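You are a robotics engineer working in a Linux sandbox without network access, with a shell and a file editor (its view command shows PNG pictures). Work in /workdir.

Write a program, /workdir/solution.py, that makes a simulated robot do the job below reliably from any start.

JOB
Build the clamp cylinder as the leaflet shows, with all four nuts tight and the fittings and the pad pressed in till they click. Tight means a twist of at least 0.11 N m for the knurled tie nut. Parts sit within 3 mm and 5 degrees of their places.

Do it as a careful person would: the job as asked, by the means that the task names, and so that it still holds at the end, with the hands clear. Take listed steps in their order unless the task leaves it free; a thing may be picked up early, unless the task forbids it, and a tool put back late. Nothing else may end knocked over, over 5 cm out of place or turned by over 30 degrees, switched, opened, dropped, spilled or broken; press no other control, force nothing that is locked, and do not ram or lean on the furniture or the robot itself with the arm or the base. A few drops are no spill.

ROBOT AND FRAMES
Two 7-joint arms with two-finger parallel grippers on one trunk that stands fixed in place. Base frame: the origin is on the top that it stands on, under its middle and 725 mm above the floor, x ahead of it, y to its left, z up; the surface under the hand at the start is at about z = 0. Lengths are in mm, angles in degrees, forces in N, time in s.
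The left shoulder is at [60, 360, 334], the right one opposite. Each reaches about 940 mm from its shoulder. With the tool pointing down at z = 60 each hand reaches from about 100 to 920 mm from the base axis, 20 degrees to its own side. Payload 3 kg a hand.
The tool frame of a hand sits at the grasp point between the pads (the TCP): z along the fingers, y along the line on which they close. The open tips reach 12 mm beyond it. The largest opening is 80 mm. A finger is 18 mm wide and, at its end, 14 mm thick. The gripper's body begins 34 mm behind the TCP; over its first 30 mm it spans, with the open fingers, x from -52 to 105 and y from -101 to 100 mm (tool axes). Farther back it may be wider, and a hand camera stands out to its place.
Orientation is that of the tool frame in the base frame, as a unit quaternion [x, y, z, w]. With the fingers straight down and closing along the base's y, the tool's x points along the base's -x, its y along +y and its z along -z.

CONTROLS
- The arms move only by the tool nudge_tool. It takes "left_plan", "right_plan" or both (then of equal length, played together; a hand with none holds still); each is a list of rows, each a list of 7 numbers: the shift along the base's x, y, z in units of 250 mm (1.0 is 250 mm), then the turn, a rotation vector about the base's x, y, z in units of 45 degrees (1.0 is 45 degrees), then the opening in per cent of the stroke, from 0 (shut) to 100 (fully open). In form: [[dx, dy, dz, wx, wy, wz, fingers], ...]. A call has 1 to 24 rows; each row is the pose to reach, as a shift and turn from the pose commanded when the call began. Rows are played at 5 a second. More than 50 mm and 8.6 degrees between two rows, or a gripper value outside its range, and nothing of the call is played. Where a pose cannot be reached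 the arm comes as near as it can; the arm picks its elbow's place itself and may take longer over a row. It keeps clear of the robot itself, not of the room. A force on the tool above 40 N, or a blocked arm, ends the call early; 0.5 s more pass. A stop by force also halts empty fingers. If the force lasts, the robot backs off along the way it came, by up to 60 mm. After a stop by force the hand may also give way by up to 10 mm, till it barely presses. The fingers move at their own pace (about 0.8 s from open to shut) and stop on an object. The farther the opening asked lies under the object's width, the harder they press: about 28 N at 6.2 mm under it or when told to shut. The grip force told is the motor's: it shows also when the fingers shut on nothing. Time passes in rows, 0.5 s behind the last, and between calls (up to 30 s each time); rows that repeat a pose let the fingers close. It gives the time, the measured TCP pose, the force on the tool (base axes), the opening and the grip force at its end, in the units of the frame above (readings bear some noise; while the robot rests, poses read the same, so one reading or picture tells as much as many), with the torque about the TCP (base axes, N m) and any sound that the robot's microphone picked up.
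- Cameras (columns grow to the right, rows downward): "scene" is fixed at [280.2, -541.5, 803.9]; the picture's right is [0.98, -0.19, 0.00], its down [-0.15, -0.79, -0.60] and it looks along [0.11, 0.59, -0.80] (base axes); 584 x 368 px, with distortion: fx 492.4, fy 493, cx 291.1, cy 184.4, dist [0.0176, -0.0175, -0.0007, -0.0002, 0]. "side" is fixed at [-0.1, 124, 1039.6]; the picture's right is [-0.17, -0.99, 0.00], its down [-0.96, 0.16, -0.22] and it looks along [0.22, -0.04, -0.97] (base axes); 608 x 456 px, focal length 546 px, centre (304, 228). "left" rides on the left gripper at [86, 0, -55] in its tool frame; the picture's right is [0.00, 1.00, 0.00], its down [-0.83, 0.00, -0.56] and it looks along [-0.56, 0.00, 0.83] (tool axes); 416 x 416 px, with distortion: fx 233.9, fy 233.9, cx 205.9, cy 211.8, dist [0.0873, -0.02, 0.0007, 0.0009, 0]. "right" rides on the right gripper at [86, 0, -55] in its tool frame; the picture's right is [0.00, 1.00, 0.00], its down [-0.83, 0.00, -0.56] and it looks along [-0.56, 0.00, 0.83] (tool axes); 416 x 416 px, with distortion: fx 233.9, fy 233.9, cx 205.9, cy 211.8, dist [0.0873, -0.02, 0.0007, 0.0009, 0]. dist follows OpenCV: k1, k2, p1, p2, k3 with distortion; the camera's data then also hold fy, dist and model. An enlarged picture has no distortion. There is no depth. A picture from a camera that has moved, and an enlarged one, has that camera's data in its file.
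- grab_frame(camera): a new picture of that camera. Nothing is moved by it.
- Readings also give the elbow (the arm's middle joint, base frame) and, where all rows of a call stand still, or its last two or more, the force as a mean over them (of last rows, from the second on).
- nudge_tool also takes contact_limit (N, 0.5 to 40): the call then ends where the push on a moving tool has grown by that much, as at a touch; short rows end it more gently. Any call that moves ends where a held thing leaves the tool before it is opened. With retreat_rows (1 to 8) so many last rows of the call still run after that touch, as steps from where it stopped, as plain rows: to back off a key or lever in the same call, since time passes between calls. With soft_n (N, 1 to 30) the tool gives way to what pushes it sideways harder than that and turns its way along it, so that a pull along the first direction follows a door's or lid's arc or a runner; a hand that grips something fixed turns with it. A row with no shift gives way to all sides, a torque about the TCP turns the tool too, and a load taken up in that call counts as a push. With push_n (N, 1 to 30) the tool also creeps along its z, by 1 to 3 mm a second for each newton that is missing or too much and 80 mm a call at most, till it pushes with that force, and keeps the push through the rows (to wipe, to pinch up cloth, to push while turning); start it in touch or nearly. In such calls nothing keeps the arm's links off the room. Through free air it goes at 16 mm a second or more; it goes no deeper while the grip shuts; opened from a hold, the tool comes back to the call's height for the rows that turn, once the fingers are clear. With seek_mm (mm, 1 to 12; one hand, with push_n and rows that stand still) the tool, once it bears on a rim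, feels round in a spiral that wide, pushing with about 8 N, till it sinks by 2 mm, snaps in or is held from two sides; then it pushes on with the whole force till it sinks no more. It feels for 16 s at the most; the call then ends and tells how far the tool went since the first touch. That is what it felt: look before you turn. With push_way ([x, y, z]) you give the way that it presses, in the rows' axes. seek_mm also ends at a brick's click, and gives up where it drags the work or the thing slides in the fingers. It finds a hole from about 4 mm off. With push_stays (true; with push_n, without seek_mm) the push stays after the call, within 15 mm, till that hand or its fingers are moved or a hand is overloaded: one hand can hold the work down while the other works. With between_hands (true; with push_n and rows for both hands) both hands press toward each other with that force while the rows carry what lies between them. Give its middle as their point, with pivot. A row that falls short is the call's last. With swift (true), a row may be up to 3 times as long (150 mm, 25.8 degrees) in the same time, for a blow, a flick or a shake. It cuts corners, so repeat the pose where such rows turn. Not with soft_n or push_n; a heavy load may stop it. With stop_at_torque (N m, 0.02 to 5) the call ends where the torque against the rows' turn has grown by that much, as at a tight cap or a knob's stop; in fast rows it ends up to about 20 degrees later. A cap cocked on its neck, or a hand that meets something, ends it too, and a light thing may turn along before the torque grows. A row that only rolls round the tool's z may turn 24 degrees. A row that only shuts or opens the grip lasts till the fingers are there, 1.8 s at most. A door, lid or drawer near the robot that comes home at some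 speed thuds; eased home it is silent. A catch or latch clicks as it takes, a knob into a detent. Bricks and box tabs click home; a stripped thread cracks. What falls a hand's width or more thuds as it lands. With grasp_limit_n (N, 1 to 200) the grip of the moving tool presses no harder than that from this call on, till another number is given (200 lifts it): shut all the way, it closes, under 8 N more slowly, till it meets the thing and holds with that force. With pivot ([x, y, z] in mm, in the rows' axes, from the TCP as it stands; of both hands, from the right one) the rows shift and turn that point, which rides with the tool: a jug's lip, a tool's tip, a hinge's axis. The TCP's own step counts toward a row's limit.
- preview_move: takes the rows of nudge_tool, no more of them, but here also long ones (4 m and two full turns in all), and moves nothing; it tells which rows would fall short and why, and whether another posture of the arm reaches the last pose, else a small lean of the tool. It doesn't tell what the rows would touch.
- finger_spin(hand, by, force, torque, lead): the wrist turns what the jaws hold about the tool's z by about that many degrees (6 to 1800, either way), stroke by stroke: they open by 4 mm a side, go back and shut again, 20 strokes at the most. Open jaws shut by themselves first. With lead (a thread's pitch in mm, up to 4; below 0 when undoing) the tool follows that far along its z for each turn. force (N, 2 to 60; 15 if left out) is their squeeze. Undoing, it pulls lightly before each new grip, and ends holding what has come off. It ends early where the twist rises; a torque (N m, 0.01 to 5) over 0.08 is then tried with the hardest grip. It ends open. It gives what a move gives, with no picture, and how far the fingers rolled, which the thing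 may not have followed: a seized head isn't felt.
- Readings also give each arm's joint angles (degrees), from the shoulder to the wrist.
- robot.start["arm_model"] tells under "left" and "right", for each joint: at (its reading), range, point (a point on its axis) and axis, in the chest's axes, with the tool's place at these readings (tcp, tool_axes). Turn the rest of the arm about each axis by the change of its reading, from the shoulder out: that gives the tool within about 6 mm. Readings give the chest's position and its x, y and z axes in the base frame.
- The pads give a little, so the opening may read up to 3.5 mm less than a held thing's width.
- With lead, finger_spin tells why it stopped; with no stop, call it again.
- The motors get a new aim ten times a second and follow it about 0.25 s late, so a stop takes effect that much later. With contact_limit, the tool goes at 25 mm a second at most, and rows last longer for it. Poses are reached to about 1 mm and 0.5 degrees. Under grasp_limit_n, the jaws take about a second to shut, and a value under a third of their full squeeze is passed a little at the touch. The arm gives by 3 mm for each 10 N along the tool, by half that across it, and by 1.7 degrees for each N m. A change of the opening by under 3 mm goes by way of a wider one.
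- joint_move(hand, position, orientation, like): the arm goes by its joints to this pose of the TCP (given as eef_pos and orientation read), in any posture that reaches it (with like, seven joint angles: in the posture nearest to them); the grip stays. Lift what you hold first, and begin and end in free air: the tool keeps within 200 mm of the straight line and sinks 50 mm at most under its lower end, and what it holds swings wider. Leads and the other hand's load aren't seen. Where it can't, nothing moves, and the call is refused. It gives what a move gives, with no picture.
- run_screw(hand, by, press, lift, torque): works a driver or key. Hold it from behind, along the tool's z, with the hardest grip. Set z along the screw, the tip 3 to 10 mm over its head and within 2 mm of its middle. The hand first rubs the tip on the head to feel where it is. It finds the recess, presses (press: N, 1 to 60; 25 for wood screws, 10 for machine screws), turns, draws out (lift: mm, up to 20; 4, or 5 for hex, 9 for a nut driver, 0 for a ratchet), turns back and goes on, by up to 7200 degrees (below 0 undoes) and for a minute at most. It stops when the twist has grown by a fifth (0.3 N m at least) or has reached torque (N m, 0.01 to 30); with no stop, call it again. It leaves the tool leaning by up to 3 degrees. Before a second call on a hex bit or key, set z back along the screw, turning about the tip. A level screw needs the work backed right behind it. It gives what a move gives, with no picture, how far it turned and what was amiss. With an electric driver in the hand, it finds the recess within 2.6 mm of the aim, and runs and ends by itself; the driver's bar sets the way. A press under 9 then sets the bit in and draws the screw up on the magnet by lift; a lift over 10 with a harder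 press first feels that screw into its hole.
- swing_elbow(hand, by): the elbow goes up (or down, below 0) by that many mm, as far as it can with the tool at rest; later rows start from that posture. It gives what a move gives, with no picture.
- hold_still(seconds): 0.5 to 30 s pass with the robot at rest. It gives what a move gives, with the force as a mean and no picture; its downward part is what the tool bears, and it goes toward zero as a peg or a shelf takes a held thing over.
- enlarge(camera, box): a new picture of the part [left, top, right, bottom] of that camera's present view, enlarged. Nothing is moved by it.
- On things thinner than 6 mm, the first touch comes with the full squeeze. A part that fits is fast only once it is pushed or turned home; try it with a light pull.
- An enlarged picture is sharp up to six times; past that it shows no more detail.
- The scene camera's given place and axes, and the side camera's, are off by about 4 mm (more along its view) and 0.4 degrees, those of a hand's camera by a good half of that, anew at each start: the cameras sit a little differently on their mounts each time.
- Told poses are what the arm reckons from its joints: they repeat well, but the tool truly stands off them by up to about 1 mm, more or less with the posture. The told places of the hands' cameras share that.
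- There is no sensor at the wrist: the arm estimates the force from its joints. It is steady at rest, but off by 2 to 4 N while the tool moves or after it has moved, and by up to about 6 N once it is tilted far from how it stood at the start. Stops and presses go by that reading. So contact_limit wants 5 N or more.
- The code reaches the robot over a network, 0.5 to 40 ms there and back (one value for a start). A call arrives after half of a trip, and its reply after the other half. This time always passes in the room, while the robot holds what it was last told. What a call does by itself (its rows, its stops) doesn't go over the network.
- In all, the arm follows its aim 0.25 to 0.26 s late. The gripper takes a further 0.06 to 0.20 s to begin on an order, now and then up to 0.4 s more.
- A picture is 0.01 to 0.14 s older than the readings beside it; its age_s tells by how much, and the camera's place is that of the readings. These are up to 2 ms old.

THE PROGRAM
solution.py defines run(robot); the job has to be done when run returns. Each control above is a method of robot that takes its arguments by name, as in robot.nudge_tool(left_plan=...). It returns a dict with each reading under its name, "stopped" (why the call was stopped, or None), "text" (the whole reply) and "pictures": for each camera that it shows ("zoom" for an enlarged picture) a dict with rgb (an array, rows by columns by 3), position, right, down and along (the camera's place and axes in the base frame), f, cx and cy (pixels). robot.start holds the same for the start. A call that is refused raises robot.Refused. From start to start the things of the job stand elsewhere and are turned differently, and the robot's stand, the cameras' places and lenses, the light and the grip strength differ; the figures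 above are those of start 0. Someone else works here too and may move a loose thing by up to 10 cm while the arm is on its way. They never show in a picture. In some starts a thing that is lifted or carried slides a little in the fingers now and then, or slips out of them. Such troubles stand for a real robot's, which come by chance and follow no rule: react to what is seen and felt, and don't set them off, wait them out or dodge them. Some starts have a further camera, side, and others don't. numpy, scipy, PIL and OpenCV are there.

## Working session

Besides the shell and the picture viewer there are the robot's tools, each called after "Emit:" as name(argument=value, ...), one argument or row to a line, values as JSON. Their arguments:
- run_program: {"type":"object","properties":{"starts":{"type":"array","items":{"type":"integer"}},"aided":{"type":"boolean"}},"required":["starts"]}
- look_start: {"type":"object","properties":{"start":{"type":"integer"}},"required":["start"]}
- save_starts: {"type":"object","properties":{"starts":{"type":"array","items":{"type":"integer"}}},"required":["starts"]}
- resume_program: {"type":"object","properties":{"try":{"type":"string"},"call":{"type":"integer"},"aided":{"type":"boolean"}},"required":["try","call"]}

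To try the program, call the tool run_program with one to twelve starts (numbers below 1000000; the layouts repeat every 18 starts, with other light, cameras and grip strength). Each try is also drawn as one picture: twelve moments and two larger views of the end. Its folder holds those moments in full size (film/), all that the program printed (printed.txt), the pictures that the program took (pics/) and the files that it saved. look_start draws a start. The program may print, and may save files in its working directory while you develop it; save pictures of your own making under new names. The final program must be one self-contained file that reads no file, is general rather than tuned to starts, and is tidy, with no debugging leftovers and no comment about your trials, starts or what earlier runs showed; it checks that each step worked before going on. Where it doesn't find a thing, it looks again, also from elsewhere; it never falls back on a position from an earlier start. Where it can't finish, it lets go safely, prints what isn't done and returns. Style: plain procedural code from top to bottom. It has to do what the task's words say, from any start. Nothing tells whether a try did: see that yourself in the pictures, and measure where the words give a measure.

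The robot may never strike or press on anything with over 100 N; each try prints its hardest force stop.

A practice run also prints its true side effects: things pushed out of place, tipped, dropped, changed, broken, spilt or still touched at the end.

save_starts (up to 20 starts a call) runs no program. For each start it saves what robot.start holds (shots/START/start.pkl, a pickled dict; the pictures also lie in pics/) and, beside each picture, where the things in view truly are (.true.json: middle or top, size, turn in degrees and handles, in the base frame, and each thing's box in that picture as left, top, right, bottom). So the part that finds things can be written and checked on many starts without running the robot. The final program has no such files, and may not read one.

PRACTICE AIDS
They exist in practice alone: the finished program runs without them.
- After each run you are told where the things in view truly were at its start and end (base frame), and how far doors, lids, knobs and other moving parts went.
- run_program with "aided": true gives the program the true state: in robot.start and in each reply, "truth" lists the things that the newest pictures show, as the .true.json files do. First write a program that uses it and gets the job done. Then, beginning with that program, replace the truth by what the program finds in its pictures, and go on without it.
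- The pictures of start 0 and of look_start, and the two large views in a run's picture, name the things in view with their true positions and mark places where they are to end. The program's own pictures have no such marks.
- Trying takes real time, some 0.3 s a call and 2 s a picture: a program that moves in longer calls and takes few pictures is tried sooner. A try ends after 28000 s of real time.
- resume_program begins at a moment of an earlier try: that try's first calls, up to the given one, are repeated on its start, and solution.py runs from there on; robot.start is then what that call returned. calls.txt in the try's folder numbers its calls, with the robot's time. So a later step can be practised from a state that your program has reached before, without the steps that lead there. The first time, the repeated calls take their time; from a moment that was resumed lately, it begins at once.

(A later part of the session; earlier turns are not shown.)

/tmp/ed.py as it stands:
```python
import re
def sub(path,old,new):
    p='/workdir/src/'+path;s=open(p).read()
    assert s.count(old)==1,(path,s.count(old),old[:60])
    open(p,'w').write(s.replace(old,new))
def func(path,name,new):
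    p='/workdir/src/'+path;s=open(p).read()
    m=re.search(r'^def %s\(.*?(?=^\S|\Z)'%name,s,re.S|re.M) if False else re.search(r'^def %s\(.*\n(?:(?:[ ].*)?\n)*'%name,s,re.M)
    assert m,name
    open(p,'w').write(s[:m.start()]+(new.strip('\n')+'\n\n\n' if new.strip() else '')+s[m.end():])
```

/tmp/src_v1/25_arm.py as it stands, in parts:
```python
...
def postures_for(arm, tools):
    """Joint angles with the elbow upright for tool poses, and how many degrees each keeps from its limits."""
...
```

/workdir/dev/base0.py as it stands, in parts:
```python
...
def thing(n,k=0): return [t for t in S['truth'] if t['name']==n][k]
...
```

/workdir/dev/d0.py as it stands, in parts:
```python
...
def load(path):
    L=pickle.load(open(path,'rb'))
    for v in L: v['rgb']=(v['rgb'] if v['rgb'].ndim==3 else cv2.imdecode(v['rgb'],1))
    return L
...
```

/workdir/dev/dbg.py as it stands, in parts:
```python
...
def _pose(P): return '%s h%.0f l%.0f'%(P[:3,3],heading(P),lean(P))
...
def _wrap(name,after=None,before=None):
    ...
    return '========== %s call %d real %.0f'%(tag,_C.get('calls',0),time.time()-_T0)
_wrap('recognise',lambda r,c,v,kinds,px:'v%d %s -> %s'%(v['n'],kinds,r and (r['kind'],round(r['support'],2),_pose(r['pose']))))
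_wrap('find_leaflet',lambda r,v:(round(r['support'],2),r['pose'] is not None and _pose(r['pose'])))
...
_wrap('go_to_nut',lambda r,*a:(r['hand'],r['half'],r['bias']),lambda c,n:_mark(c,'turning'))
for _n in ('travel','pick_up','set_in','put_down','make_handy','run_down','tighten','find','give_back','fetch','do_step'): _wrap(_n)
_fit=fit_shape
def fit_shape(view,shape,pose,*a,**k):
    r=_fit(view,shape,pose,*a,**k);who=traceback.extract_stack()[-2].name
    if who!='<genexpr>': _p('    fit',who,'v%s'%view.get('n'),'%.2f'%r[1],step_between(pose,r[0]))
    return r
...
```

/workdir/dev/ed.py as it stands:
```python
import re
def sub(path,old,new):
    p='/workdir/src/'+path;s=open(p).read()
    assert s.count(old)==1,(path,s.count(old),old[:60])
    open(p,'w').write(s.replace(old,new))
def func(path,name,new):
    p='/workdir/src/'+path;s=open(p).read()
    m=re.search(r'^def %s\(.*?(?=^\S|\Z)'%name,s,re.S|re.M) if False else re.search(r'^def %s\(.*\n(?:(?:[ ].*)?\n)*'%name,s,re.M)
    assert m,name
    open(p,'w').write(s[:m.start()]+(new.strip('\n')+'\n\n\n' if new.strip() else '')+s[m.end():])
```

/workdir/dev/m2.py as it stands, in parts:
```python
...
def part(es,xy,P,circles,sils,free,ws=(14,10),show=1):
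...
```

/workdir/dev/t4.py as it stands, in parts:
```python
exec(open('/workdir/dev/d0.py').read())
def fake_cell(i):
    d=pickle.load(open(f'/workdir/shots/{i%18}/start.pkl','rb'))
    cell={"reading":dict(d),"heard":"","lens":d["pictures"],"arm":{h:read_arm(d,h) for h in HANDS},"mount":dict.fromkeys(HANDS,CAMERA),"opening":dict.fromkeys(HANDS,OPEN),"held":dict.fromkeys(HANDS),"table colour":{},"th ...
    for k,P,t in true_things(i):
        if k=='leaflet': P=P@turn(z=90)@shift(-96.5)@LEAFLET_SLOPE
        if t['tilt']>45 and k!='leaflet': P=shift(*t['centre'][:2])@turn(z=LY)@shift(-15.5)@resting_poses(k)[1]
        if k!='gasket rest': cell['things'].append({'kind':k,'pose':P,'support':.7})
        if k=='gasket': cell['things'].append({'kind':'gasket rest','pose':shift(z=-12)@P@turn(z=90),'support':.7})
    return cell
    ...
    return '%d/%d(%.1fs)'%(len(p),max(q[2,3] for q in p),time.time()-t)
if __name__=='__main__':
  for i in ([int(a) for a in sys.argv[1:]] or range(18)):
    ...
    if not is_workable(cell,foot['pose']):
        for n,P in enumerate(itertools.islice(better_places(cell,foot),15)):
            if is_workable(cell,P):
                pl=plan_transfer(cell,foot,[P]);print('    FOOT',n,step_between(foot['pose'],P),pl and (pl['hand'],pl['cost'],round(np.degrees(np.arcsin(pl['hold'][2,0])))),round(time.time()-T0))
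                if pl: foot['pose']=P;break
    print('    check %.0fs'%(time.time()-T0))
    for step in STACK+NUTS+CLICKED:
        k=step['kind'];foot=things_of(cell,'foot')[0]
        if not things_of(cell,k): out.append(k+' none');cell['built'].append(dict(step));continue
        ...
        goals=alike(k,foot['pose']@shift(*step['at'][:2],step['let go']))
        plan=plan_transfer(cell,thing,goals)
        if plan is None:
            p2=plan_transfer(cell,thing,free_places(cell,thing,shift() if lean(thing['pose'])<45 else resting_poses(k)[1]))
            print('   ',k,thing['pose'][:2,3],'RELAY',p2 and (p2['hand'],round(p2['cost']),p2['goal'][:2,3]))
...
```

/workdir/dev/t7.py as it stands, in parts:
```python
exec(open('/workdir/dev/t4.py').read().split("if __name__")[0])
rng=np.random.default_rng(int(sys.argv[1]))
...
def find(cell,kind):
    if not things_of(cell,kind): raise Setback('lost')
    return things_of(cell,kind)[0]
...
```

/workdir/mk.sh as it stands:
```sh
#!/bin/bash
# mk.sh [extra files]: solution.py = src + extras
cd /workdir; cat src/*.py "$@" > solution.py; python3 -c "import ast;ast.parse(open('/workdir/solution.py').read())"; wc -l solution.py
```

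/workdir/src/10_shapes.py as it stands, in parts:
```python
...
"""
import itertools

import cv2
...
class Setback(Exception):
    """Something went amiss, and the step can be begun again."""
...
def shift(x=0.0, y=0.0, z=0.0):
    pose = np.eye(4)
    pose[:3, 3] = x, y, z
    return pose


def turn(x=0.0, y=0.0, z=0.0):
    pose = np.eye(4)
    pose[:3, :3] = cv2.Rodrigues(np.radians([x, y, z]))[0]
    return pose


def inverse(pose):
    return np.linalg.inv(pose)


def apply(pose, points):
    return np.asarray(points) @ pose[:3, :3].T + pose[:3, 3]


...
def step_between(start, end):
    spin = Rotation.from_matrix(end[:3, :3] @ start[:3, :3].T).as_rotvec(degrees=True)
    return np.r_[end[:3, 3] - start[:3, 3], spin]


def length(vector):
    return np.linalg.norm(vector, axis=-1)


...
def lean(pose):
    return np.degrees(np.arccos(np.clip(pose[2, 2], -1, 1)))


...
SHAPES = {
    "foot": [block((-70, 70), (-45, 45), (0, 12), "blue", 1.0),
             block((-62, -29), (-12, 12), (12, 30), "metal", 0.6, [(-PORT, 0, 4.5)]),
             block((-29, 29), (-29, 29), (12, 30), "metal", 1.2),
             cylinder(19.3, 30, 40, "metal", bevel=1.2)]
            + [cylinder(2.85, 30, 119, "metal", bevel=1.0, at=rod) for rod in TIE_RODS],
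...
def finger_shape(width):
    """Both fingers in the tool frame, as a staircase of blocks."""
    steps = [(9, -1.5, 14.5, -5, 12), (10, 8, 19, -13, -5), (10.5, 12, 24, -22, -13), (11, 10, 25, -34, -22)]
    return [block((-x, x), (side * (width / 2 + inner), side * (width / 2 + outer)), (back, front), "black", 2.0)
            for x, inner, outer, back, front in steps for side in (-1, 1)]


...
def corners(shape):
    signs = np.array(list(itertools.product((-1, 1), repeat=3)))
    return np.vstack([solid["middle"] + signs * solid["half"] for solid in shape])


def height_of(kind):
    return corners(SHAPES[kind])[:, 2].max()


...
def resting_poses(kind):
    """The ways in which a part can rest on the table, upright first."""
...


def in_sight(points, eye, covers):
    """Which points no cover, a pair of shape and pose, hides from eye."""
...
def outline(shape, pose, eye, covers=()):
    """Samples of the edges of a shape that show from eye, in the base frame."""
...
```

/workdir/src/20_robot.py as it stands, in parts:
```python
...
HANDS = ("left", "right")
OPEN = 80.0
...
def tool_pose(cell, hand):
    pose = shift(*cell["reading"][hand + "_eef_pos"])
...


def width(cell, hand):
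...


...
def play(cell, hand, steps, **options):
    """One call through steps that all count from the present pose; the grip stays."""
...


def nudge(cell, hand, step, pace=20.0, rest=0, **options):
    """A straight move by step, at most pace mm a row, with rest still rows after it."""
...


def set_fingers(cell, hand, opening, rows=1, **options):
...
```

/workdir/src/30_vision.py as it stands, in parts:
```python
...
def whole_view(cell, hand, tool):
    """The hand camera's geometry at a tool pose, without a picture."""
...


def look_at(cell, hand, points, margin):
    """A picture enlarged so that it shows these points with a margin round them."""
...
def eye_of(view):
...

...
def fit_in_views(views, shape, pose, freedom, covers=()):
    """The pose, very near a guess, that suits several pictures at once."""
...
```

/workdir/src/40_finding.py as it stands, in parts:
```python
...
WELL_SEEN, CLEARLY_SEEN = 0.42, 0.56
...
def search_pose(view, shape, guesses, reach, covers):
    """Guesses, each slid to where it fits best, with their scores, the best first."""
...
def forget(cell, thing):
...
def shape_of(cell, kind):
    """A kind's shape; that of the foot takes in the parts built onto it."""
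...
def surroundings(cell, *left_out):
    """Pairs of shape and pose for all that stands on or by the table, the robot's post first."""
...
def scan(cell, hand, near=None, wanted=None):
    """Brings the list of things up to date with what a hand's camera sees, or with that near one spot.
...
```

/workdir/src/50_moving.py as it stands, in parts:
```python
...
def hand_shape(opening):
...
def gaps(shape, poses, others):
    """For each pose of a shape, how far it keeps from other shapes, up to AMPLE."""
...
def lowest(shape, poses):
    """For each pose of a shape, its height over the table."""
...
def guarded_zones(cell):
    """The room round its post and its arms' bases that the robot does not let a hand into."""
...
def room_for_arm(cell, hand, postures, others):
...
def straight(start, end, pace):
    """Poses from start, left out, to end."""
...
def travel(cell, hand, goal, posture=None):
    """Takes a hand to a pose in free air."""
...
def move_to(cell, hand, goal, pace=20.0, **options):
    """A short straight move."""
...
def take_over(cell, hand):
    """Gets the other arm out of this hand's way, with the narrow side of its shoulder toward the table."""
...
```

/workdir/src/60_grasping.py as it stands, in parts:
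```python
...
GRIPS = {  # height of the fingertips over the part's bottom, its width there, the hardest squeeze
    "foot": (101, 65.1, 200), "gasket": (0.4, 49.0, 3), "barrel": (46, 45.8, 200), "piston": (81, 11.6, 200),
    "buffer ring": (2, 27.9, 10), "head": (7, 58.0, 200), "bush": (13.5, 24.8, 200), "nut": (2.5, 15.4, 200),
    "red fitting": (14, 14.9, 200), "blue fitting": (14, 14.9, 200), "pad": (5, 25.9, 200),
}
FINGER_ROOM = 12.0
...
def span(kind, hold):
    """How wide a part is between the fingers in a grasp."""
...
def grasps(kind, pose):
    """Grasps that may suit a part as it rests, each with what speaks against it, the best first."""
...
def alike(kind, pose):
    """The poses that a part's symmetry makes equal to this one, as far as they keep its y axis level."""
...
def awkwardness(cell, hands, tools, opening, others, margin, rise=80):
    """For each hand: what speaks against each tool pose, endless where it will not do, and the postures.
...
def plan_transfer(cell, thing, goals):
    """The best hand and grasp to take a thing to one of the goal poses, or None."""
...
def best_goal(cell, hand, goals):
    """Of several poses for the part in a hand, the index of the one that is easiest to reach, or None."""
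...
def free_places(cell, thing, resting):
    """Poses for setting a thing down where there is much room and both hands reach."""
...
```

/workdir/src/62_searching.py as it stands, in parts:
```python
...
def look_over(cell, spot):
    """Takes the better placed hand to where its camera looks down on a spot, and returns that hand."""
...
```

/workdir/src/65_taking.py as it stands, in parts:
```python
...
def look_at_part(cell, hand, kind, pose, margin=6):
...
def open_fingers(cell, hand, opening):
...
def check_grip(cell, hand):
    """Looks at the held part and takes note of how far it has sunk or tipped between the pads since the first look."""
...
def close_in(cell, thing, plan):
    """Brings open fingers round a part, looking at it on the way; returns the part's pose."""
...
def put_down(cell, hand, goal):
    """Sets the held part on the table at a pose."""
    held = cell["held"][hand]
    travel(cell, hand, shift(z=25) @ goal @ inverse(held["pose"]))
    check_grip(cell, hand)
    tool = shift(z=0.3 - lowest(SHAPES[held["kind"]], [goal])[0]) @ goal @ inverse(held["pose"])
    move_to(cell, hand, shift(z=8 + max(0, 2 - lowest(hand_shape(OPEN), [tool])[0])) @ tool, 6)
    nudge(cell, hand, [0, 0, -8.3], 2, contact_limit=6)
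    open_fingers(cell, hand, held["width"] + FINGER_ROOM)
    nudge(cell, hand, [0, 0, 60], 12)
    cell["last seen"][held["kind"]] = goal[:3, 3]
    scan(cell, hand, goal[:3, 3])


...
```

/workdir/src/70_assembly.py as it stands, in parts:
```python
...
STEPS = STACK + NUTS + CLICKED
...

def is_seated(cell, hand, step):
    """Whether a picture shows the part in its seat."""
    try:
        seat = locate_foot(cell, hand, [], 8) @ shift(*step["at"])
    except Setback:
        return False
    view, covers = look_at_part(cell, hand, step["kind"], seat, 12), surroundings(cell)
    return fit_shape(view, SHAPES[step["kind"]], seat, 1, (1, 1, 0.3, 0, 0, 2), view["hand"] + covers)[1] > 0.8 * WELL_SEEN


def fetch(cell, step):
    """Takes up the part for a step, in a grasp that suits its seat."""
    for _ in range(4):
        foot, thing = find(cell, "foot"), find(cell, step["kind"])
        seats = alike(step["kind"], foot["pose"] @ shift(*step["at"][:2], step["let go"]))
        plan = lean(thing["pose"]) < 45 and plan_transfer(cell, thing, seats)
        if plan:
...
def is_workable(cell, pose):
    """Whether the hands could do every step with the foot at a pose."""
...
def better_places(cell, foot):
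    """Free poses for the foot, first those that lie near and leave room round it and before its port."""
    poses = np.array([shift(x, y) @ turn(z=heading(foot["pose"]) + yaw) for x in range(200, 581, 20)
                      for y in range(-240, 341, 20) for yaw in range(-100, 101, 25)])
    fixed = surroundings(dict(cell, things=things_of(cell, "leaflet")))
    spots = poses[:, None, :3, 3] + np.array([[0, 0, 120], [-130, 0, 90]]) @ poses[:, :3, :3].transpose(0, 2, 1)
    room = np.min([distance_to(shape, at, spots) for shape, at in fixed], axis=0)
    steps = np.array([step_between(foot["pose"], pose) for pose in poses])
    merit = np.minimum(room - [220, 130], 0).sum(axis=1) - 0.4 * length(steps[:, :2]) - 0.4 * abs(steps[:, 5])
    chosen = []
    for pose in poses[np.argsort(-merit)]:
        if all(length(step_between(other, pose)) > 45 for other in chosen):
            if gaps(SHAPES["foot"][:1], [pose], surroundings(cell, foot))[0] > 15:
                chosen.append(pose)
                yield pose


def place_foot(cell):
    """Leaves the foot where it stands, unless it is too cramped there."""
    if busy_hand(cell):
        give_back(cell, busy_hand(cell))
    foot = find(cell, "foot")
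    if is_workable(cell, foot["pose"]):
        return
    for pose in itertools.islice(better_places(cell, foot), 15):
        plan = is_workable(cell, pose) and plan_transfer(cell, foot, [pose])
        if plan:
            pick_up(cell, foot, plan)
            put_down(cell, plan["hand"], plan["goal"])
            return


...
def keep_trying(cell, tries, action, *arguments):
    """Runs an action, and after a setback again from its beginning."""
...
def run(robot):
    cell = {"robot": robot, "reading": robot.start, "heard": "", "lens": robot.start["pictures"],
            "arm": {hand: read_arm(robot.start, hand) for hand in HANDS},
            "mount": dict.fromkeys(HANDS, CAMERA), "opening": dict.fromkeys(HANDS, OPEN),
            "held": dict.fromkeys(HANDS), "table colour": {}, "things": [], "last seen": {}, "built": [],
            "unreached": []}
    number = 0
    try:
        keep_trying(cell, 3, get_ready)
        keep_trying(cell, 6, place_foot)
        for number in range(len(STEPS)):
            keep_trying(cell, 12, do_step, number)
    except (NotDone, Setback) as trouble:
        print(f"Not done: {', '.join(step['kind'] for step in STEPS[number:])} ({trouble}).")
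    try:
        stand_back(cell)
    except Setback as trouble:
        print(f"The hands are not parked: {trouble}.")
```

```bash
cd /workdir && cat > /tmp/a.py <<'E'
exec(open('/workdir/dev/t4.py').read().split("if __name__")[0])
for kind,lay,x,y,h,n in (('blue fitting',10,259,-381,152,11),('piston',9,252,288,175,2),('red fitting',14,114,101,-61,10)):
    cell=fake_cell(lay);cell['built']=[dict(s) for s in STEPS[:n]]
    cell['things']=[t for t in cell['things'] if t['kind'] not in [s['kind'] for s in STEPS[:n+1]]]
    P=shift(x,y)@turn(z=h)@resting_poses(kind)[1];others=surroundings(cell);print(kind)
    for hold,c in grasps(kind,P):
        if 6<c<25 and hold[2,3]>30 and kind!='piston': continue
        sh=hand_shape(span(kind,hold)+FINGER_ROOM);T=np.array(alike(kind,P))@hold;T=T[T[:,2,2]<0][:1]
        o=[]
        for hd in HANDS:
            q,sp=postures_for(cell['arm'][hd],[T[0],shift(z=80)@T[0]]);o.append((sp.min().round(),room_for_arm(cell,hd,q,others[1:]).min().round()))
        print('  %4.0f low %3.0f free %3.0f lee %3.0f'%(np.degrees(np.arctan2(hold[2,0],-hold[2,2])),lowest(sh,T)[0],gaps(sh,T,others)[0],gaps(sh,T,guarded_zones(cell))[0]),np.array(o).ravel())
print(cell['arm']['left']['range'].T)
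E
python3 /tmp/a.py
```

```text
blue fitting
   -26 low -14 free -40 lee -65 [  40.    9.  -18. -101.]
   -41 low   3 free -29 lee -53 [ 42.  28. -24. -70.]
   -44 low   3 free -26 lee -50 [ 42.  33. -24. -63.]
   -51 low   4 free -33 lee -57 [ 43.  43. -20. -43.]
   -70 low   5 free  -9 lee -33 [ 42.  12. -90. -90.]
    70 low   5 free -13 lee -39 [ 42.  12. -90. -90.]
   -90 low   2 free  30 lee  24 [ 36. -20. -21. -32.]
    90 low   2 free   3 lee -25 [ 36. -19. -21. -32.]
   110 low   5 free  30 lee   3 [-90.  28.  -7.  15.]
   131 low   3 free  30 lee  30 [-90.  73.   7.  54.]
   110 low   5 free  27 lee  -3 [-90.  25.  -8.  14.]
   131 low   3 free  30 lee  30 [-90.  74.   6.  50.]
   135 low   3 free   9 lee -14 [ 34. -17. -20. -25.]
   135 low   3 free   9 lee -14 [-13. -17. -20. -25.]
   135 low   3 free  12 lee -11 [ 36. -13. -20. -23.]
   135 low   3 free  12 lee -11 [-13. -13. -20. -23.]
   135 low   3 free   6 lee -17 [ 32. -20. -20. -27.]
   135 low   3 free   6 lee -17 [-13. -20. -20. -27.]
piston
   -41 low   2 free -42 lee -61 [-90. -83.  43. -10.]
   -44 low   5 free -41 lee -54 [-90. -77.  45.  -7.]
   -51 low  12 free -32 lee -50 [-90. -68.  47.   1.]
   -70 low  13 free -50 lee -74 [ -38. -105.   51.   37.]
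    70 low  13 free -50 lee -74 [ -38. -105.   -2.   37.]
   -90 low   8 free  16 lee  -7 [-90. -74.  52.  37.]
    90 low   8 free -19 lee -50 [-90. -74.  23.  38.]
   110 low  15 free   4 lee -26 [-16.  -0.  50.  25.]
   131 low  14 free  18 lee   5 [-1. 27. 47. 70.]
   -41 low  -1 free -39 lee -64 [-90. -84.  43. -11.]
   -44 low   3 free -40 lee -62 [-90. -88.  44.  -9.]
   -51 low  10 free -34 lee -60 [-90. -80.  46.  -3.]
   -70 low  10 free -54 lee -78 [-36. -86.  51.  29.]
    70 low  10 free -54 lee -78 [-36. -86.  -3.  29.]
   -90 low   5 free   4 lee -20 [-90. -87.  52.  35.]
    90 low   5 free -23 lee -60 [-90. -87.  22.  35.]
   110 low  13 free  -8 lee -37 [-19. -14.  49.  17.]
   131 low  11 free  24 lee  -8 [-4. 22. 47. 57.]
red fitting
   -26 low -14 free -24 lee   1 [ 42. 136.  21. 132.]
   -41 low   3 free -23 lee  -1 [ 32. 135.  24. 136.]
   -44 low   3 free -23 lee  -2 [ 29. 136.  24. 136.]
   -51 low   4 free -24 lee  -2 [ 25. 117.  26. 136.]
   -70 low   5 free -24 lee  -2 [ 11.  66.  25. 136.]
    70 low   5 free -24 lee  -2 [ 11.  66.  25. 136.]
   -90 low   2 free -13 lee  -2 [ -2.  20.  -8. 120.]
    90 low   2 free -13 lee  -2 [ -2.  20.  26. 120.]
   110 low   5 free   5 lee  -1 [-14.   6.  40. 135.]
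   131 low   3 free   8 lee -12 [-1. 11. 55. 95.]
   110 low   5 free   2 lee  -2 [-12.  12.  39. 135.]
   131 low   3 free   6 lee  -6 [  0.  14.  54. 101.]
   135 low   3 free -10 lee  -9 [ -3.  16.  27. 124.]
   135 low   3 free  23 lee  30 [ -3.  16.  27. 124.]
   135 low   3 free -13 lee -14 [ -3.  17.  27. 122.]
   135 low   3 free  20 lee  30 [ -3.  17.  27. 122.]
   135 low   3 free  -8 lee  -4 [ -3.  16.  28. 126.]
   135 low   3 free  26 lee  30 [ -3.  16.  28. 126.]
[[-164.  -99. -164.    6. -164.  -33. -209.]
 [ 164.   99.  164.  174.  164.  179.  119.]]
```

```bash
cd /workdir && cat > /tmp/e.py <<'E'
exec(open('/workdir/dev/ed.py').read())
func('70_assembly.py','locate_foot','''
def locate_foot(cell, hand, views, reach):
    """Adds a picture of the foot to views and brings the foot's pose up to date."""
    foot, shape, freedom = find(cell, "foot"), shape_of(cell, "foot"), (20, 20, 1, 0, 0, 20)
    view = look_at(cell, hand, apply(foot["pose"], corners(shape)), reach)
    covers = view["hand"] + view["load"]
    fits = [fit_shape(view, shape, foot["pose"], reach, freedom, covers)]
    if fits[0][1] < CLEARLY_SEEN:
        guesses = search_pose(view, shape, [foot["pose"] @ turn(z=yaw) for yaw in range(-8, 9, 2)], reach, covers)
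        fits.append(fit_shape(view, shape, guesses[0][0], 2, freedom, covers))
    pose, borne_out = max(fits, key=lambda fit: fit[1])
    if borne_out < 0.8 * WELL_SEEN:
        forget(cell, foot)
        scan(cell, hand, pose[:3, 3])
        raise Setback("the foot is no longer where it was seen")
    views.append(view)
    foot["pose"] = fit_in_views(views, shape, pose, (3, 3, 2, 0, 0, 2))
    return foot["pose"]


def hides_foot(cell, hand, tool):
    """Whether, at a tool pose, the held part hides most of the foot from the hand's camera."""
    held, eye = cell["held"][hand], eye_of(whole_view(cell, hand, tool))
    edges = outline(shape_of(cell, "foot"), find(cell, "foot")["pose"], eye)
    covers = [(finger_shape(held["width"]), tool), (SHAPES[held["kind"]], tool @ held["pose"])]
    return in_sight(edges[:, :3], eye, covers).mean() < 0.4
''')
func('70_assembly.py','line_up','''
def line_up(cell, hand, step):
    """Holds the part just over its guide; returns the pose of its seat."""
    kind, held, views = step["kind"], cell["held"][hand], []
    seats = alike(kind, shift(*step["at"]))
    foot = find(cell, "foot")["pose"]
    take_over(cell, hand)
    index = best_goal(cell, hand, [shift(z=step["let go"] - step["at"][2] + 1) @ foot @ pose for pose in seats])
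    if index is None:
        raise Setback("the part cannot be set in with this grasp")
    seat, over = seats[index], step["entry"] - step["at"][2]
    vantages = [shift(z=over + 50) @ foot @ seat @ inverse(held["pose"])]
    if hides_foot(cell, hand, vantages[0]):
        beside = [vantages[0] @ shift(y=aside) for aside in (70, -70)]
        cost = awkwardness(cell, [hand], beside, held["width"], surroundings(cell), 15, 0)[hand][0]
        vantages = list(itertools.compress(beside, cost < 150)) or vantages
    for vantage in vantages:
        travel(cell, hand, vantage)
        foot = locate_foot(cell, hand, views, 15)
    check_grip(cell, hand)
    move_to(cell, hand, shift(z=over + 8) @ foot @ seat @ inverse(held["pose"]), 15)
    if not hides_foot(cell, hand, tool_pose(cell, hand)):
        foot = locate_foot(cell, hand, views, 3)
    seat = foot @ seat
    for guide in cell["built"]:
        if guide["kind"] == step["guide"]:
            rest = [(SHAPES[part["kind"]], foot @ shift(*part["at"])) for part in cell["built"] if part is not guide]
            meant = foot @ shift(*guide["at"])
            found = fit_in_views(views, SHAPES[guide["kind"]], meant, (0.7, 0.7, 0, 0, 0, 0.7),
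                                 rest + [(SHAPES["foot"], foot)])
            seat[:3, 3] = apply(found @ inverse(meant), seat[:3, 3])
    move_to(cell, hand, shift(z=over + 5) @ seat @ inverse(held["pose"]), 5)
    return seat
''')
E
python3 /tmp/e.py
cat > /tmp/a.py <<'E'
exec(open('/workdir/dev/d0.py').read())
import collections
S=collections.defaultdict(list)
for r in sorted(glob.glob('runs/02[6-8]*/log.pkl')):
    for v in load(r):
        if 'locate_foot' in v['by'] and v['held']:
            foot=[t for t in v['things'] if t['kind']=='foot'][0];sh=shape_of(v,'foot');e=outline(sh,foot['pose'],eye_of(v))
            s=in_sight(e[:,:3],eye_of(v),[(v['hand'][0][0][:8],v['tool'])]+v['load']).mean()
            S[v['held']['kind']].append('%.0f'%(100*s))
for k in S: print(k,' '.join(S[k][:30]))
E
python3 /tmp/a.py; grep -h "fit locate_foot" runs/028*/printed.txt | awk '{print int($5*20)/20}' | sort | uniq -c
```

```text
      1 0.2
      1 0.3
      1 0.45
      4 0.5
     11 0.55
     30 0.6
     19 0.65
      7 0.7
      2 0.75Traceback (most recent call last):
  File "/tmp/a.py", line 7, in <module>
    foot=[t for t in v['things'] if t['kind']=='foot'][0];sh=shape_of(v,'foot');e=outline(sh,foot['pose'],eye_of(v))
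         ~~~~~~~~~~~~~~~~~~~~~~~~~~~~~~~~~~~~~~~~~~~~~^^^
IndexError: list index out of range
```

```bash
cd /workdir && sed -i "s/if 'locate_foot' in v\['by'\] and/if 'locate_foot' in v['by'] and 'scan' not in v['by'] and/" /tmp/a.py && python3 /tmp/a.py; ls runs | tail -22 | tr '\n' ' '
```

```text
gasket 100 95 100 96 100 96
barrel 96 88 99 91 94 80
piston 90 87 73 74 92 88
buffer ring 53 50 100 99 100 100
head 100 95 34 94 79
bush 100 100
nut 98 79 100 100 100 98 82 100 100
red fitting 84 89
blue fitting 95 88
pad 92 80
018_start4 018_start8 018_start9 019_start13 019_start5 019_start7 019_start8 020_start13 021_start13 022_start5 023_start5 024_start13 025_start14 025_start5 025_start8 025_start9 026_start14 027_start14 028_start22 028_start23 028_start27 028_start32 
```

```bash
cd /workdir && cat > /tmp/e.py <<'E'
exec(open('/workdir/dev/ed.py').read())
sub('70_assembly.py','covers).mean() < 0.4\n','covers).mean() < 0.45\n')
func('70_assembly.py','is_seated','''
def is_seated(cell, hand, step):
    """Whether a picture shows the part in its seat, from where the hand is or else from straight above."""
    for second_look in (False, True):
        try:
            if second_look:
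                hand = look_over(cell, apply(find(cell, "foot")["pose"], step["at"]))
            seat = locate_foot(cell, hand, [], 8) @ shift(*step["at"])
        except Setback:
            continue
        view = look_at_part(cell, hand, step["kind"], seat, 12)
        covers = view["hand"] + surroundings(cell)
        if fit_shape(view, SHAPES[step["kind"]], seat, 1, (1, 1, 0.3, 0, 0, 2), covers)[1] > 0.8 * WELL_SEEN:
            return True
    return False
''')
func('65_taking.py','pick_up','''
def take_hold(cell, thing, plan):
    hand, kind = plan["hand"], thing["kind"]
    pose = close_in(cell, thing, plan)
    set_fingers(cell, hand, 0, 2, grasp_limit_n=GRIPS[kind][2])
    forget(cell, thing)
    if not -4 < width(cell, hand) - span(kind, plan["hold"]) < 1.2:
        cell["unreached"].append((hand, pose @ plan["hold"]))
        open_fingers(cell, hand, span(kind, plan["hold"]) + FINGER_ROOM)
        raise Setback("the fingers did not close on the part")
    gripped = inverse(tool_pose(cell, hand)) @ pose
    gripped[1, 3] -= apply(gripped, [0, 0, height_of(kind) / 2])[1]
    cell["held"][hand] = {"kind": kind, "pose": gripped, "width": width(cell, hand), "tries": 0}


def pick_up(cell, thing, plan):
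    take_hold(cell, thing, plan)
    check_grip(cell, plan["hand"])
    if nudge(cell, plan["hand"], [0, 0, 30], 10)["stopped"]:
        raise Setback("the part did not come up with the hand")


def leave_on_table(cell, hand):
    """Lets the held part go and looks how it has come to rest."""
    held = cell["held"][hand]
    spot = cell["last seen"][held["kind"]] = (tool_pose(cell, hand) @ held["pose"])[:3, 3]
    open_fingers(cell, hand, held["width"] + FINGER_ROOM)
    nudge(cell, hand, [0, 0, 70], 12)
    scan(cell, hand, spot)
''')
sub('65_taking.py','''    open_fingers(cell, hand, held["width"] + FINGER_ROOM)
    nudge(cell, hand, [0, 0, 60], 12)
    cell["last seen"][held["kind"]] = goal[:3, 3]
    scan(cell, hand, goal[:3, 3])
''','''    leave_on_table(cell, hand)
''')
sub('70_assembly.py','''    """Free poses for the foot, first those that lie near and leave room round it and before its port."""''',
'''    """Poses to which the foot can slide, first those that lie near and leave room round it and before its port."""''')
sub('70_assembly.py','''    chosen = []
    for pose in poses[np.argsort(-merit)]:
        if all(length(step_between(other, pose)) > 45 for other in chosen):
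            if gaps(SHAPES["foot"][:1], [pose], surroundings(cell, foot))[0] > 15:
                chosen.append(pose)
                yield pose
''','''    chosen, plate, others = [foot["pose"]], SHAPES["foot"][:1], surroundings(cell, foot)
    for pose in poses[np.argsort(-merit)]:
        if all(length(step_between(other, pose)) > 35 for other in chosen) and gaps(plate, [pose], others)[0] > 15:
            if gaps(plate, straight(foot["pose"], pose, 12), others).min() > 6:
                chosen.append(pose)
                yield pose
''')
func('70_assembly.py','place_foot','''
def plan_slide(cell, foot, goal):
    """A hand and grasp that can go with the foot all the way to a goal, or None."""
    plan = plan_transfer(cell, foot, [goal])
    if plan:
        hand, tools = plan["hand"], np.array([foot["pose"], *straight(foot["pose"], goal, 15)]) @ plan["hold"]
        cost, postures = awkwardness(cell, [hand], tools, OPEN, surroundings(cell, foot), 2.5, 0)[hand]
        if np.isfinite(cost).all() and abs(np.diff(postures, axis=0)).max() < 25:
            return plan
    return None


def slide_foot(cell, foot, plan):
    """The foot is too heavy to be carried safely, so the hand just takes its weight and slides it."""
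    hand = plan["hand"]
    take_hold(cell, foot, plan)
    step = step_between(tool_pose(cell, hand), plan["goal"] @ inverse(cell["held"][hand]["pose"])) * [1, 1, 0, 0, 0, 1]
    nudge(cell, hand, [0, 0, 5], 2)
    stopped = play(cell, hand, [step * share for share in np.sin(np.linspace(0, np.pi / 2, 24)) ** 2])["stopped"]
    nudge(cell, hand, [0, 0, -5], 2)
    leave_on_table(cell, hand)
    if stopped:
        raise Setback("the foot did not slide all the way")


def place_foot(cell):
    """Leaves the foot where it stands, unless it is too cramped there."""
    foot = find(cell, "foot")
    if not is_workable(cell, foot["pose"]):
        for pose in itertools.islice(better_places(cell, foot), 25):
            plan = is_workable(cell, pose) and plan_slide(cell, foot, pose)
            if plan:
                slide_foot(cell, foot, plan)
                return
''')
sub('70_assembly.py','''        keep_trying(cell, 6, place_foot)
        for number in range(len(STEPS)):
            keep_trying(cell, 12, do_step, number)''','''        with contextlib.suppress(NotDone):
            keep_trying(cell, 4, place_foot)
        for number in range(len(STEPS)):
            keep_trying(cell, 25, do_step, number)''')
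sub('10_shapes.py','import itertools\n','import contextlib\nimport itertools\n')
E
python3 /tmp/e.py
python3 - <<'E'
s=open('/workdir/dev/t4.py').read()
s=s.replace("better_places(cell,foot),15)","better_places(cell,foot),25)").replace("pl=plan_transfer(cell,foot,[P])","pl=plan_slide(cell,foot,P)")
s=s.replace("        plan=plan_transfer(cell,thing,goals)\n        if plan is None:\n            p2=plan_transfer(cell,thing,free_places(cell,thing,shift() if lean(thing['pose'])<45 else resting_poses(k)[1]))",
"        plan=plan_transfer(cell,thing,goals) if lean(thing['pose'])<45 else None\n        if plan is None:\n            p2=plan_transfer(cell,thing,free_places(cell,thing,shift()))")
s=s.replace("    print('    check %.0fs'%(time.time()-T0))\n","    print('    check %.0fs'%(time.time()-T0))\n    if os.environ.get('FOOT'): continue\n").replace("def fake_cell","import os\ndef fake_cell")
open('/workdir/dev/t4.py','w').write(s)
E
time FOOT=1 timeout 550 python3 dev/t4.py | tr '\n' ' ' | sed 's/layout/\nlayout/g'
```

```text
layout 0 [328. 106.]     check 3s 
layout 1 [401. 284.]     check 2s 
layout 2 [316. 116.]     check 3s 
layout 3 [343. 153.]     check 3s 
layout 4 [309. 385.]     FOOT 0 [ 11. -45.   0.   0.   0. -25.] ('right', np.float64(14.692624619606), 0) 5     check 5s 
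layout 5 [308. -37.]     check 3s 
layout 6 [194.  62.]     check 5s 
layout 7 [172. -22.]     FOOT 0 [ 108. -118.    0.    0.    0.    0.] ('left', np.float64(17.253093073265315), 24) 8     check 8s 
layout 8 [434. 230.]     check 2s 
layout 9 [319.   8.]     check 4s 
layout 10 [218.  83.]     check 5s 
layout 11 [327.  60.]     check 4s 
layout 12 [151. -84.]     FOOT 0 [ 49. -16.   0.   0.   0. 100.] ('left', np.float64(24.10555871865528), 24) 11     check 11s 
layout 13 [270. -78.]     check 3s 
layout 14 [312. 285.]     FOOT 15 [108.  -5.   0.   0.   0. -25.] ('right', np.float64(11.875555063466061), 0) 39     check 39s 
layout 15 [270. -10.]     check 4s 
layout 16 [617.  10.]     check 3s 
layout 17 [377. 229.]     check 3s 
real	1m48.954s
user	1m46.934s
sys	0m1.468s
```

```bash
cd /workdir && python3 - <<'E'
s=open('dev/dbg.py').read()
s=s.replace("lambda r,c,v,kinds,px:'v%d %s -> %s'%(v['n'],kinds,","lambda r,c,v,kinds,px,lv:'v%d %s %s -> %s'%(v['n'],kinds,list(lv),")
s=s.replace("'give_back','fetch','do_step')","'give_back','fetch','do_step','close_in','take_hold','slide_foot','locate_foot')")
s=s.replace("_fit=fit_shape","_wrap('look_over',None,lambda c,s:s)\n_wrap('hides_foot',lambda r,*a:r)\n_wrap('make_handy',None,lambda c,t:_pose(t['pose']))\n_wrap('put_down',None,lambda c,h,g:_pose(g))\n_fit=fit_shape")
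s=s.replace("if who!='<genexpr>':","if who not in('<genexpr>','<listcomp>'):")
open('dev/dbg.py','w').write(s)
E
./mk.sh dev/dbg.py && python3 -m pyflakes solution.py 2>&1 | head
```

```text
1952 solution.py
python3.13: No module named pyflakes
```

Emit:
run_program(
  starts=[40,41,27,30],
  aided=true,
)

```text
start 40: the program ran to its end; ended at 368 s after 228 calls; force stops 0; side effects: none; picture: runs/029_start40/film.png
truly, at the start (base frame, mm): cylinder foot middle [308.0, 385.0, 60.0], turned -27.0 degrees; barrel gasket middle [209.0, 172.0, 14.0], turned -100.0 degrees; cylinder barrel middle [315.0, 144.0, 30.0], turned 160.0 degrees; piston middle [257.0, -66.0, 50.0], turned -91.0 degrees; buffer ring middle [99.0, 240.0, 5.0], turned -178.0 degrees; cylinder head middle [333.0, -298.0, 10.0], turned -137.0 degrees; rod bush middle [521.0, -169.0, 11.0], turned -157.0 degrees; knurled tie nut middle [501.0, -117.0, 7.0], turned 62.0 degrees; knurled tie nut middle [342.0, -23.0, 7.0], turned 134.0 degrees; knurled tie nut middle [241.0, -254.0, 7.0], turned 13.0 degrees; knurled tie nut middle [270.0, -219.0, 7.0], turned -66.0 degrees; red air fitting middle [97.0, -28.0, 16.0], turned 149.0 degrees; blue air fitting middle [446.0, 61.0, 16.0], turned -14.0 degrees; pressure pad middle [166.0, 8.0, 9.0], turned -54.0 degrees; cylinder leaflet middle [573.0, 287.0, 133.0], turned -92.0 degrees; fitting block middle [395.0, -150.0, 10.0], turned -90.0 degrees
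truly, at the end (base frame, mm): cylinder foot middle [320.0, 341.0, 60.0], turned -51.0 degrees; barrel gasket middle [320.0, 342.0, 32.0], turned -140.0 degrees; cylinder barrel middle [320.0, 342.0, 64.0], turned -171.0 degrees; piston middle [320.0, 342.0, 90.0], turned -52.0 degrees; buffer ring middle [82.0, 277.0, 5.0], turned 153.0 degrees; cylinder head middle [333.0, -298.0, 10.0], turned -137.0 degrees; rod bush middle [521.0, -169.0, 11.0], turned -157.0 degrees; knurled tie nut middle [501.0, -117.0, 7.0], turned 62.0 degrees; knurled tie nut middle [342.0, -23.0, 7.0], turned 134.0 degrees; knurled tie nut middle [241.0, -254.0, 7.0], turned 13.0 degrees; knurled tie nut middle [270.0, -219.0, 7.0], turned -66.0 degrees; red air fitting middle [97.0, -28.0, 16.0], turned 149.0 degrees; blue air fitting middle [446.0, 61.0, 16.0], turned -14.0 degrees; pressure pad middle [166.0, 8.0, 9.0], turned -54.0 degrees; cylinder leaflet middle [573.0, 287.0, 133.0], turned -92.0 degrees
                                                                                                                                                                                                                                                                                                                                                                                                                                                                                                                                                                                                                                                                                                                                                                                                                                                                                                                                                                                                                                                                                                                                                                                                                                                                                                                                                                                                                                              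                                                                                                                                                                                                                                                                                                                                                                                                                                                                                                                                                                                                                                                                                                                                                                                                                                            
END t=368 real=484 built=3 ['186 buffer ring: the fingers did not close on the part', '200 buffer ring: the hand has no way to its goal', '237 buffer ring: the fingers did not close on the part', '239 buffer ring: no hand can look there', '357 buffer ring: the buffer ring is nowhere to be seen']

start 41: the program ran to its end; ended at 840 s after 570 calls; force stops 0; side effects: none; picture: runs/029_start41/film.png
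truly, at the start (base frame, mm): cylinder foot middle [308.0, -37.0, 60.0], turned -129.0 degrees; barrel gasket middle [314.0, 160.0, 14.0], turned -62.0 degrees; cylinder barrel middle [302.0, 330.0, 30.0], turned -80.0 degrees; piston middle [131.0, 22.0, 50.0], turned -86.0 degrees; buffer ring middle [432.0, 313.0, 5.0], turned 153.0 degrees; cylinder head middle [59.0, -131.0, 10.0], turned 153.0 degrees; rod bush middle [581.0, -153.0, 11.0], turned -113.0 degrees; knurled tie nut middle [421.0, -91.0, 7.0], turned 105.0 degrees; knurled tie nut middle [436.0, -139.0, 7.0], turned -42.0 degrees; knurled tie nut middle [228.0, -187.0, 7.0], turned 175.0 degrees; knurled tie nut middle [162.0, -68.0, 7.0], turned 72.0 degrees; red air fitting middle [370.0, -174.0, 16.0], turned -126.0 degrees; blue air fitting middle [241.0, -153.0, 16.0], turned -6.0 degrees; pressure pad middle [434.0, 227.0, 9.0], turned 161.0 degrees; cylinder leaflet middle [609.0, 214.0, 133.0], turned -88.0 degrees; fitting block middle [445.0, -250.0, 10.0], turned -90.0 degrees
truly, at the end (base frame, mm): cylinder foot middle [306.0, -41.0, 60.0], turned -130.0 degrees; barrel gasket middle [306.0, -40.0, 32.0], turned -41.0 degrees; cylinder barrel middle [306.0, -41.0, 64.0], turned -119.0 degrees; piston middle [306.0, -40.0, 90.0], turned -73.0 degrees; buffer ring middle [306.0, -41.0, 61.0], turned 174.0 degrees; cylinder head middle [296.0, -54.0, 100.0], turned -130.0 degrees; rod bush middle [306.0, -41.0, 109.0], turned 166.0 degrees; knurled tie nut middle [303.0, -11.0, 117.0], turned 57.0 degrees; knurled tie nut middle [335.0, -38.0, 117.0], turned -113.0 degrees; knurled tie nut middle [276.0, -43.0, 117.0], turned 128.0 degrees; knurled tie nut middle [308.0, -70.0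, 117.0], turned 124.0 degrees; red air fitting middle [338.0, -3.0, 36.0], turned 49.0 degrees; blue air fitting middle [274.0, -79.0, 115.0], turned 25.0 degrees; pressure pad middle [306.0, -40.0, 139.0], turned 152.0 degrees
                                                                                                                                                                                                                                                                                                                                                                                                                                                                                                                                                                                                                                                                                                                                                                                                                                                                                                                                                                                                                                                                                                                                                                                                                                                                                                                                                                                                                                                                                                                                                                                                                                                                                                                                                                                                                                                                                                                                                                                                                                                                                                                                                                                                                                                           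                                                    
END t=840 real=1559 built=13 ['82 barrel: SLIDE [-0.8  0.   3.   0.  -0.8  0. ]', '160 head: the fingers do not get to the part', '736 red fitting: SLIDE [-4.5  0.   3.1 -0.  -2.6  0. ]', '746 red fitting: the part does not click', '758 red fitting: the part does not click']

start 27: the program ran to its end; ended at 1042 s after 652 calls; force stops 0; side effects: none; picture: runs/029_start27/film.png
truly, at the start (base frame, mm): cylinder foot middle [319.0, 8.0, 60.0], turned 63.0 degrees; barrel gasket middle [252.0, 222.0, 14.0], turned -87.0 degrees; cylinder barrel middle [399.0, 145.0, 30.0], turned -128.0 degrees; piston middle [252.0, 305.0, 50.0], turned 34.0 degrees; buffer ring middle [145.0, -42.0, 5.0], turned -15.0 degrees; cylinder head middle [212.0, -141.0, 10.0], turned 98.0 degrees; rod bush middle [580.0, 40.0, 11.0], turned 62.0 degrees; knurled tie nut middle [458.0, 139.0, 7.0], turned 63.0 degrees; knurled tie nut middle [234.0, 117.0, 7.0], turned -170.0 degrees; knurled tie nut middle [222.0, -310.0, 7.0], turned 152.0 degrees; knurled tie nut middle [375.0, -170.0, 7.0], turned 112.0 degrees; red air fitting middle [405.0, -135.0, 8.0], turned -126.0 degrees; blue air fitting middle [422.0, 60.0, 16.0], turned 29.0 degrees; pressure pad middle [329.0, 162.0, 9.0], turned 24.0 degrees; cylinder leaflet middle [588.0, 289.0, 133.0], turned -88.0 degrees; fitting block middle [443.0, -129.0, 10.0], turned -91.0 degrees
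truly, at the end (base frame, mm): cylinder foot middle [319.0, 7.0, 60.0], turned 59.0 degrees; barrel gasket middle [319.0, 7.0, 32.0], turned -148.0 degrees; cylinder barrel middle [319.0, 7.0, 64.0], turned -162.0 degrees; piston middle [319.0, 7.0, 90.0], turned -26.0 degrees; buffer ring middle [320.0, 7.0, 61.0], turned 14.0 degrees; cylinder head middle [327.0, 21.0, 100.0], turned 59.0 degrees; rod bush middle [319.0, 7.0, 109.0], turned -14.0 degrees; knurled tie nut middle [290.0, 0.0, 117.0], turned 40.0 degrees; knurled tie nut middle [312.0, 36.0, 117.0], turned 165.0 degrees; knurled tie nut middle [327.0, -21.0, 117.0], turned 65.0 degrees; knurled tie nut middle [348.0, 15.0, 117.0], turned 77.0 degrees; red air fitting middle [294.0, -36.0, 36.0], turned 3.0 degrees; blue air fitting middle [344.0, 50.0, 115.0], turned 28.0 degrees; pressure pad middle [319.0, 7.0, 139.0], turned -6.0 degrees; cylinder leaflet middle [588.0, 289.0, 133.0], turned -88.0 degrees
                                                                                                                                                                                                                                                                                                                                                                                                                                                                                                                                                                                                                                                                                                                                                                                                                                                                                                                                                                                                                                                                                                                                                                                                                                                                                                                                                                                                                                                              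                                                                                                                                                                                                                                                                                                                                                                                                                                                                                                                                                                                                                                                                                                                                                                                                                                                                                                                                                                                                                                                                                                    
END t=1042 real=1714 built=13 []

start 30: the program ran to its end; ended at 783 s after 521 calls; force stops 0; side effects: none; picture: runs/029_start30/film.png
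truly, at the start (base frame, mm): cylinder foot middle [151.0, -84.0, 60.0], turned 10.0 degrees; barrel gasket middle [363.0, 211.0, 14.0], turned -107.0 degrees; cylinder barrel middle [509.0, 77.0, 30.0], turned -27.0 degrees; piston middle [279.0, 156.0, 50.0], turned -27.0 degrees; buffer ring middle [179.0, 236.0, 5.0], turned 52.0 degrees; cylinder head middle [320.0, -96.0, 10.0], turned -6.0 degrees; rod bush middle [479.0, -221.0, 11.0], turned -54.0 degrees; knurled tie nut middle [441.0, 138.0, 7.0], turned 16.0 degrees; knurled tie nut middle [227.0, -192.0, 7.0], turned 169.0 degrees; knurled tie nut middle [497.0, -7.0, 7.0], turned 151.0 degrees; knurled tie nut middle [533.0, -156.0, 7.0], turned -41.0 degrees; red air fitting middle [223.0, 31.0, 16.0], turned 29.0 degrees; blue air fitting middle [396.0, 59.0, 16.0], turned -17.0 degrees; pressure pad middle [262.0, 336.0, 9.0], turned -139.0 degrees; cylinder leaflet middle [579.0, 349.0, 133.0], turned -88.0 degrees; gasket rest middle [363.0, 211.0, 6.0], turned -107.0 degrees
truly, at the end (base frame, mm): cylinder foot middle [201.0, -76.0, 60.0], turned 85.0 degrees; barrel gasket middle [201.0, -76.0, 32.0], turned 149.0 degrees; cylinder barrel middle [201.0, -76.0, 64.0], turned 39.0 degrees; piston middle [200.0, -75.0, 90.0], turned -12.0 degrees; buffer ring middle [200.0, -75.0, 61.0], turned 115.0 degrees; cylinder head middle [203.0, -60.0, 100.0], turned 85.0 degrees; rod bush middle [200.0, -76.0, 109.0], turned -136.0 degrees; knurled tie nut middle [220.0, -98.0, 117.0], turned -65.0 degrees; knurled tie nut middle [224.0, -56.0, 117.0], turned 115.0 degrees; knurled tie nut middle [182.0, -53.0, 117.0], turned 46.0 degrees; knurled tie nut middle [178.0, -95.0, 117.0], turned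 -9.0 degrees; red air fitting middle [197.0, -125.0, 36.0], turned -55.0 degrees; blue air fitting middle [206.0, -26.0, 115.0], turned -44.0 degrees; pressure pad middle [200.0, -75.0, 139.0], turned -95.0 degrees; cylinder leaflet middle [579.0, 349.0, 133.0], turned -88.0 degrees
                                                                                                                                                                                                                                                                                                                                                                                                                                                                                                                                                                                                                                                                                                                                                                                                                                                                                                                                                                                                                                                                                                                                                                                                                                                                                                                                                                                                                                                                                                                                                                                                                                                                                                                                                                                                                                                                                                                                                                                                                                                                                                                                                                                                   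                                                                                                                                                                                                                                                                                                                                                                
END t=783 real=1432 built=13 []
```

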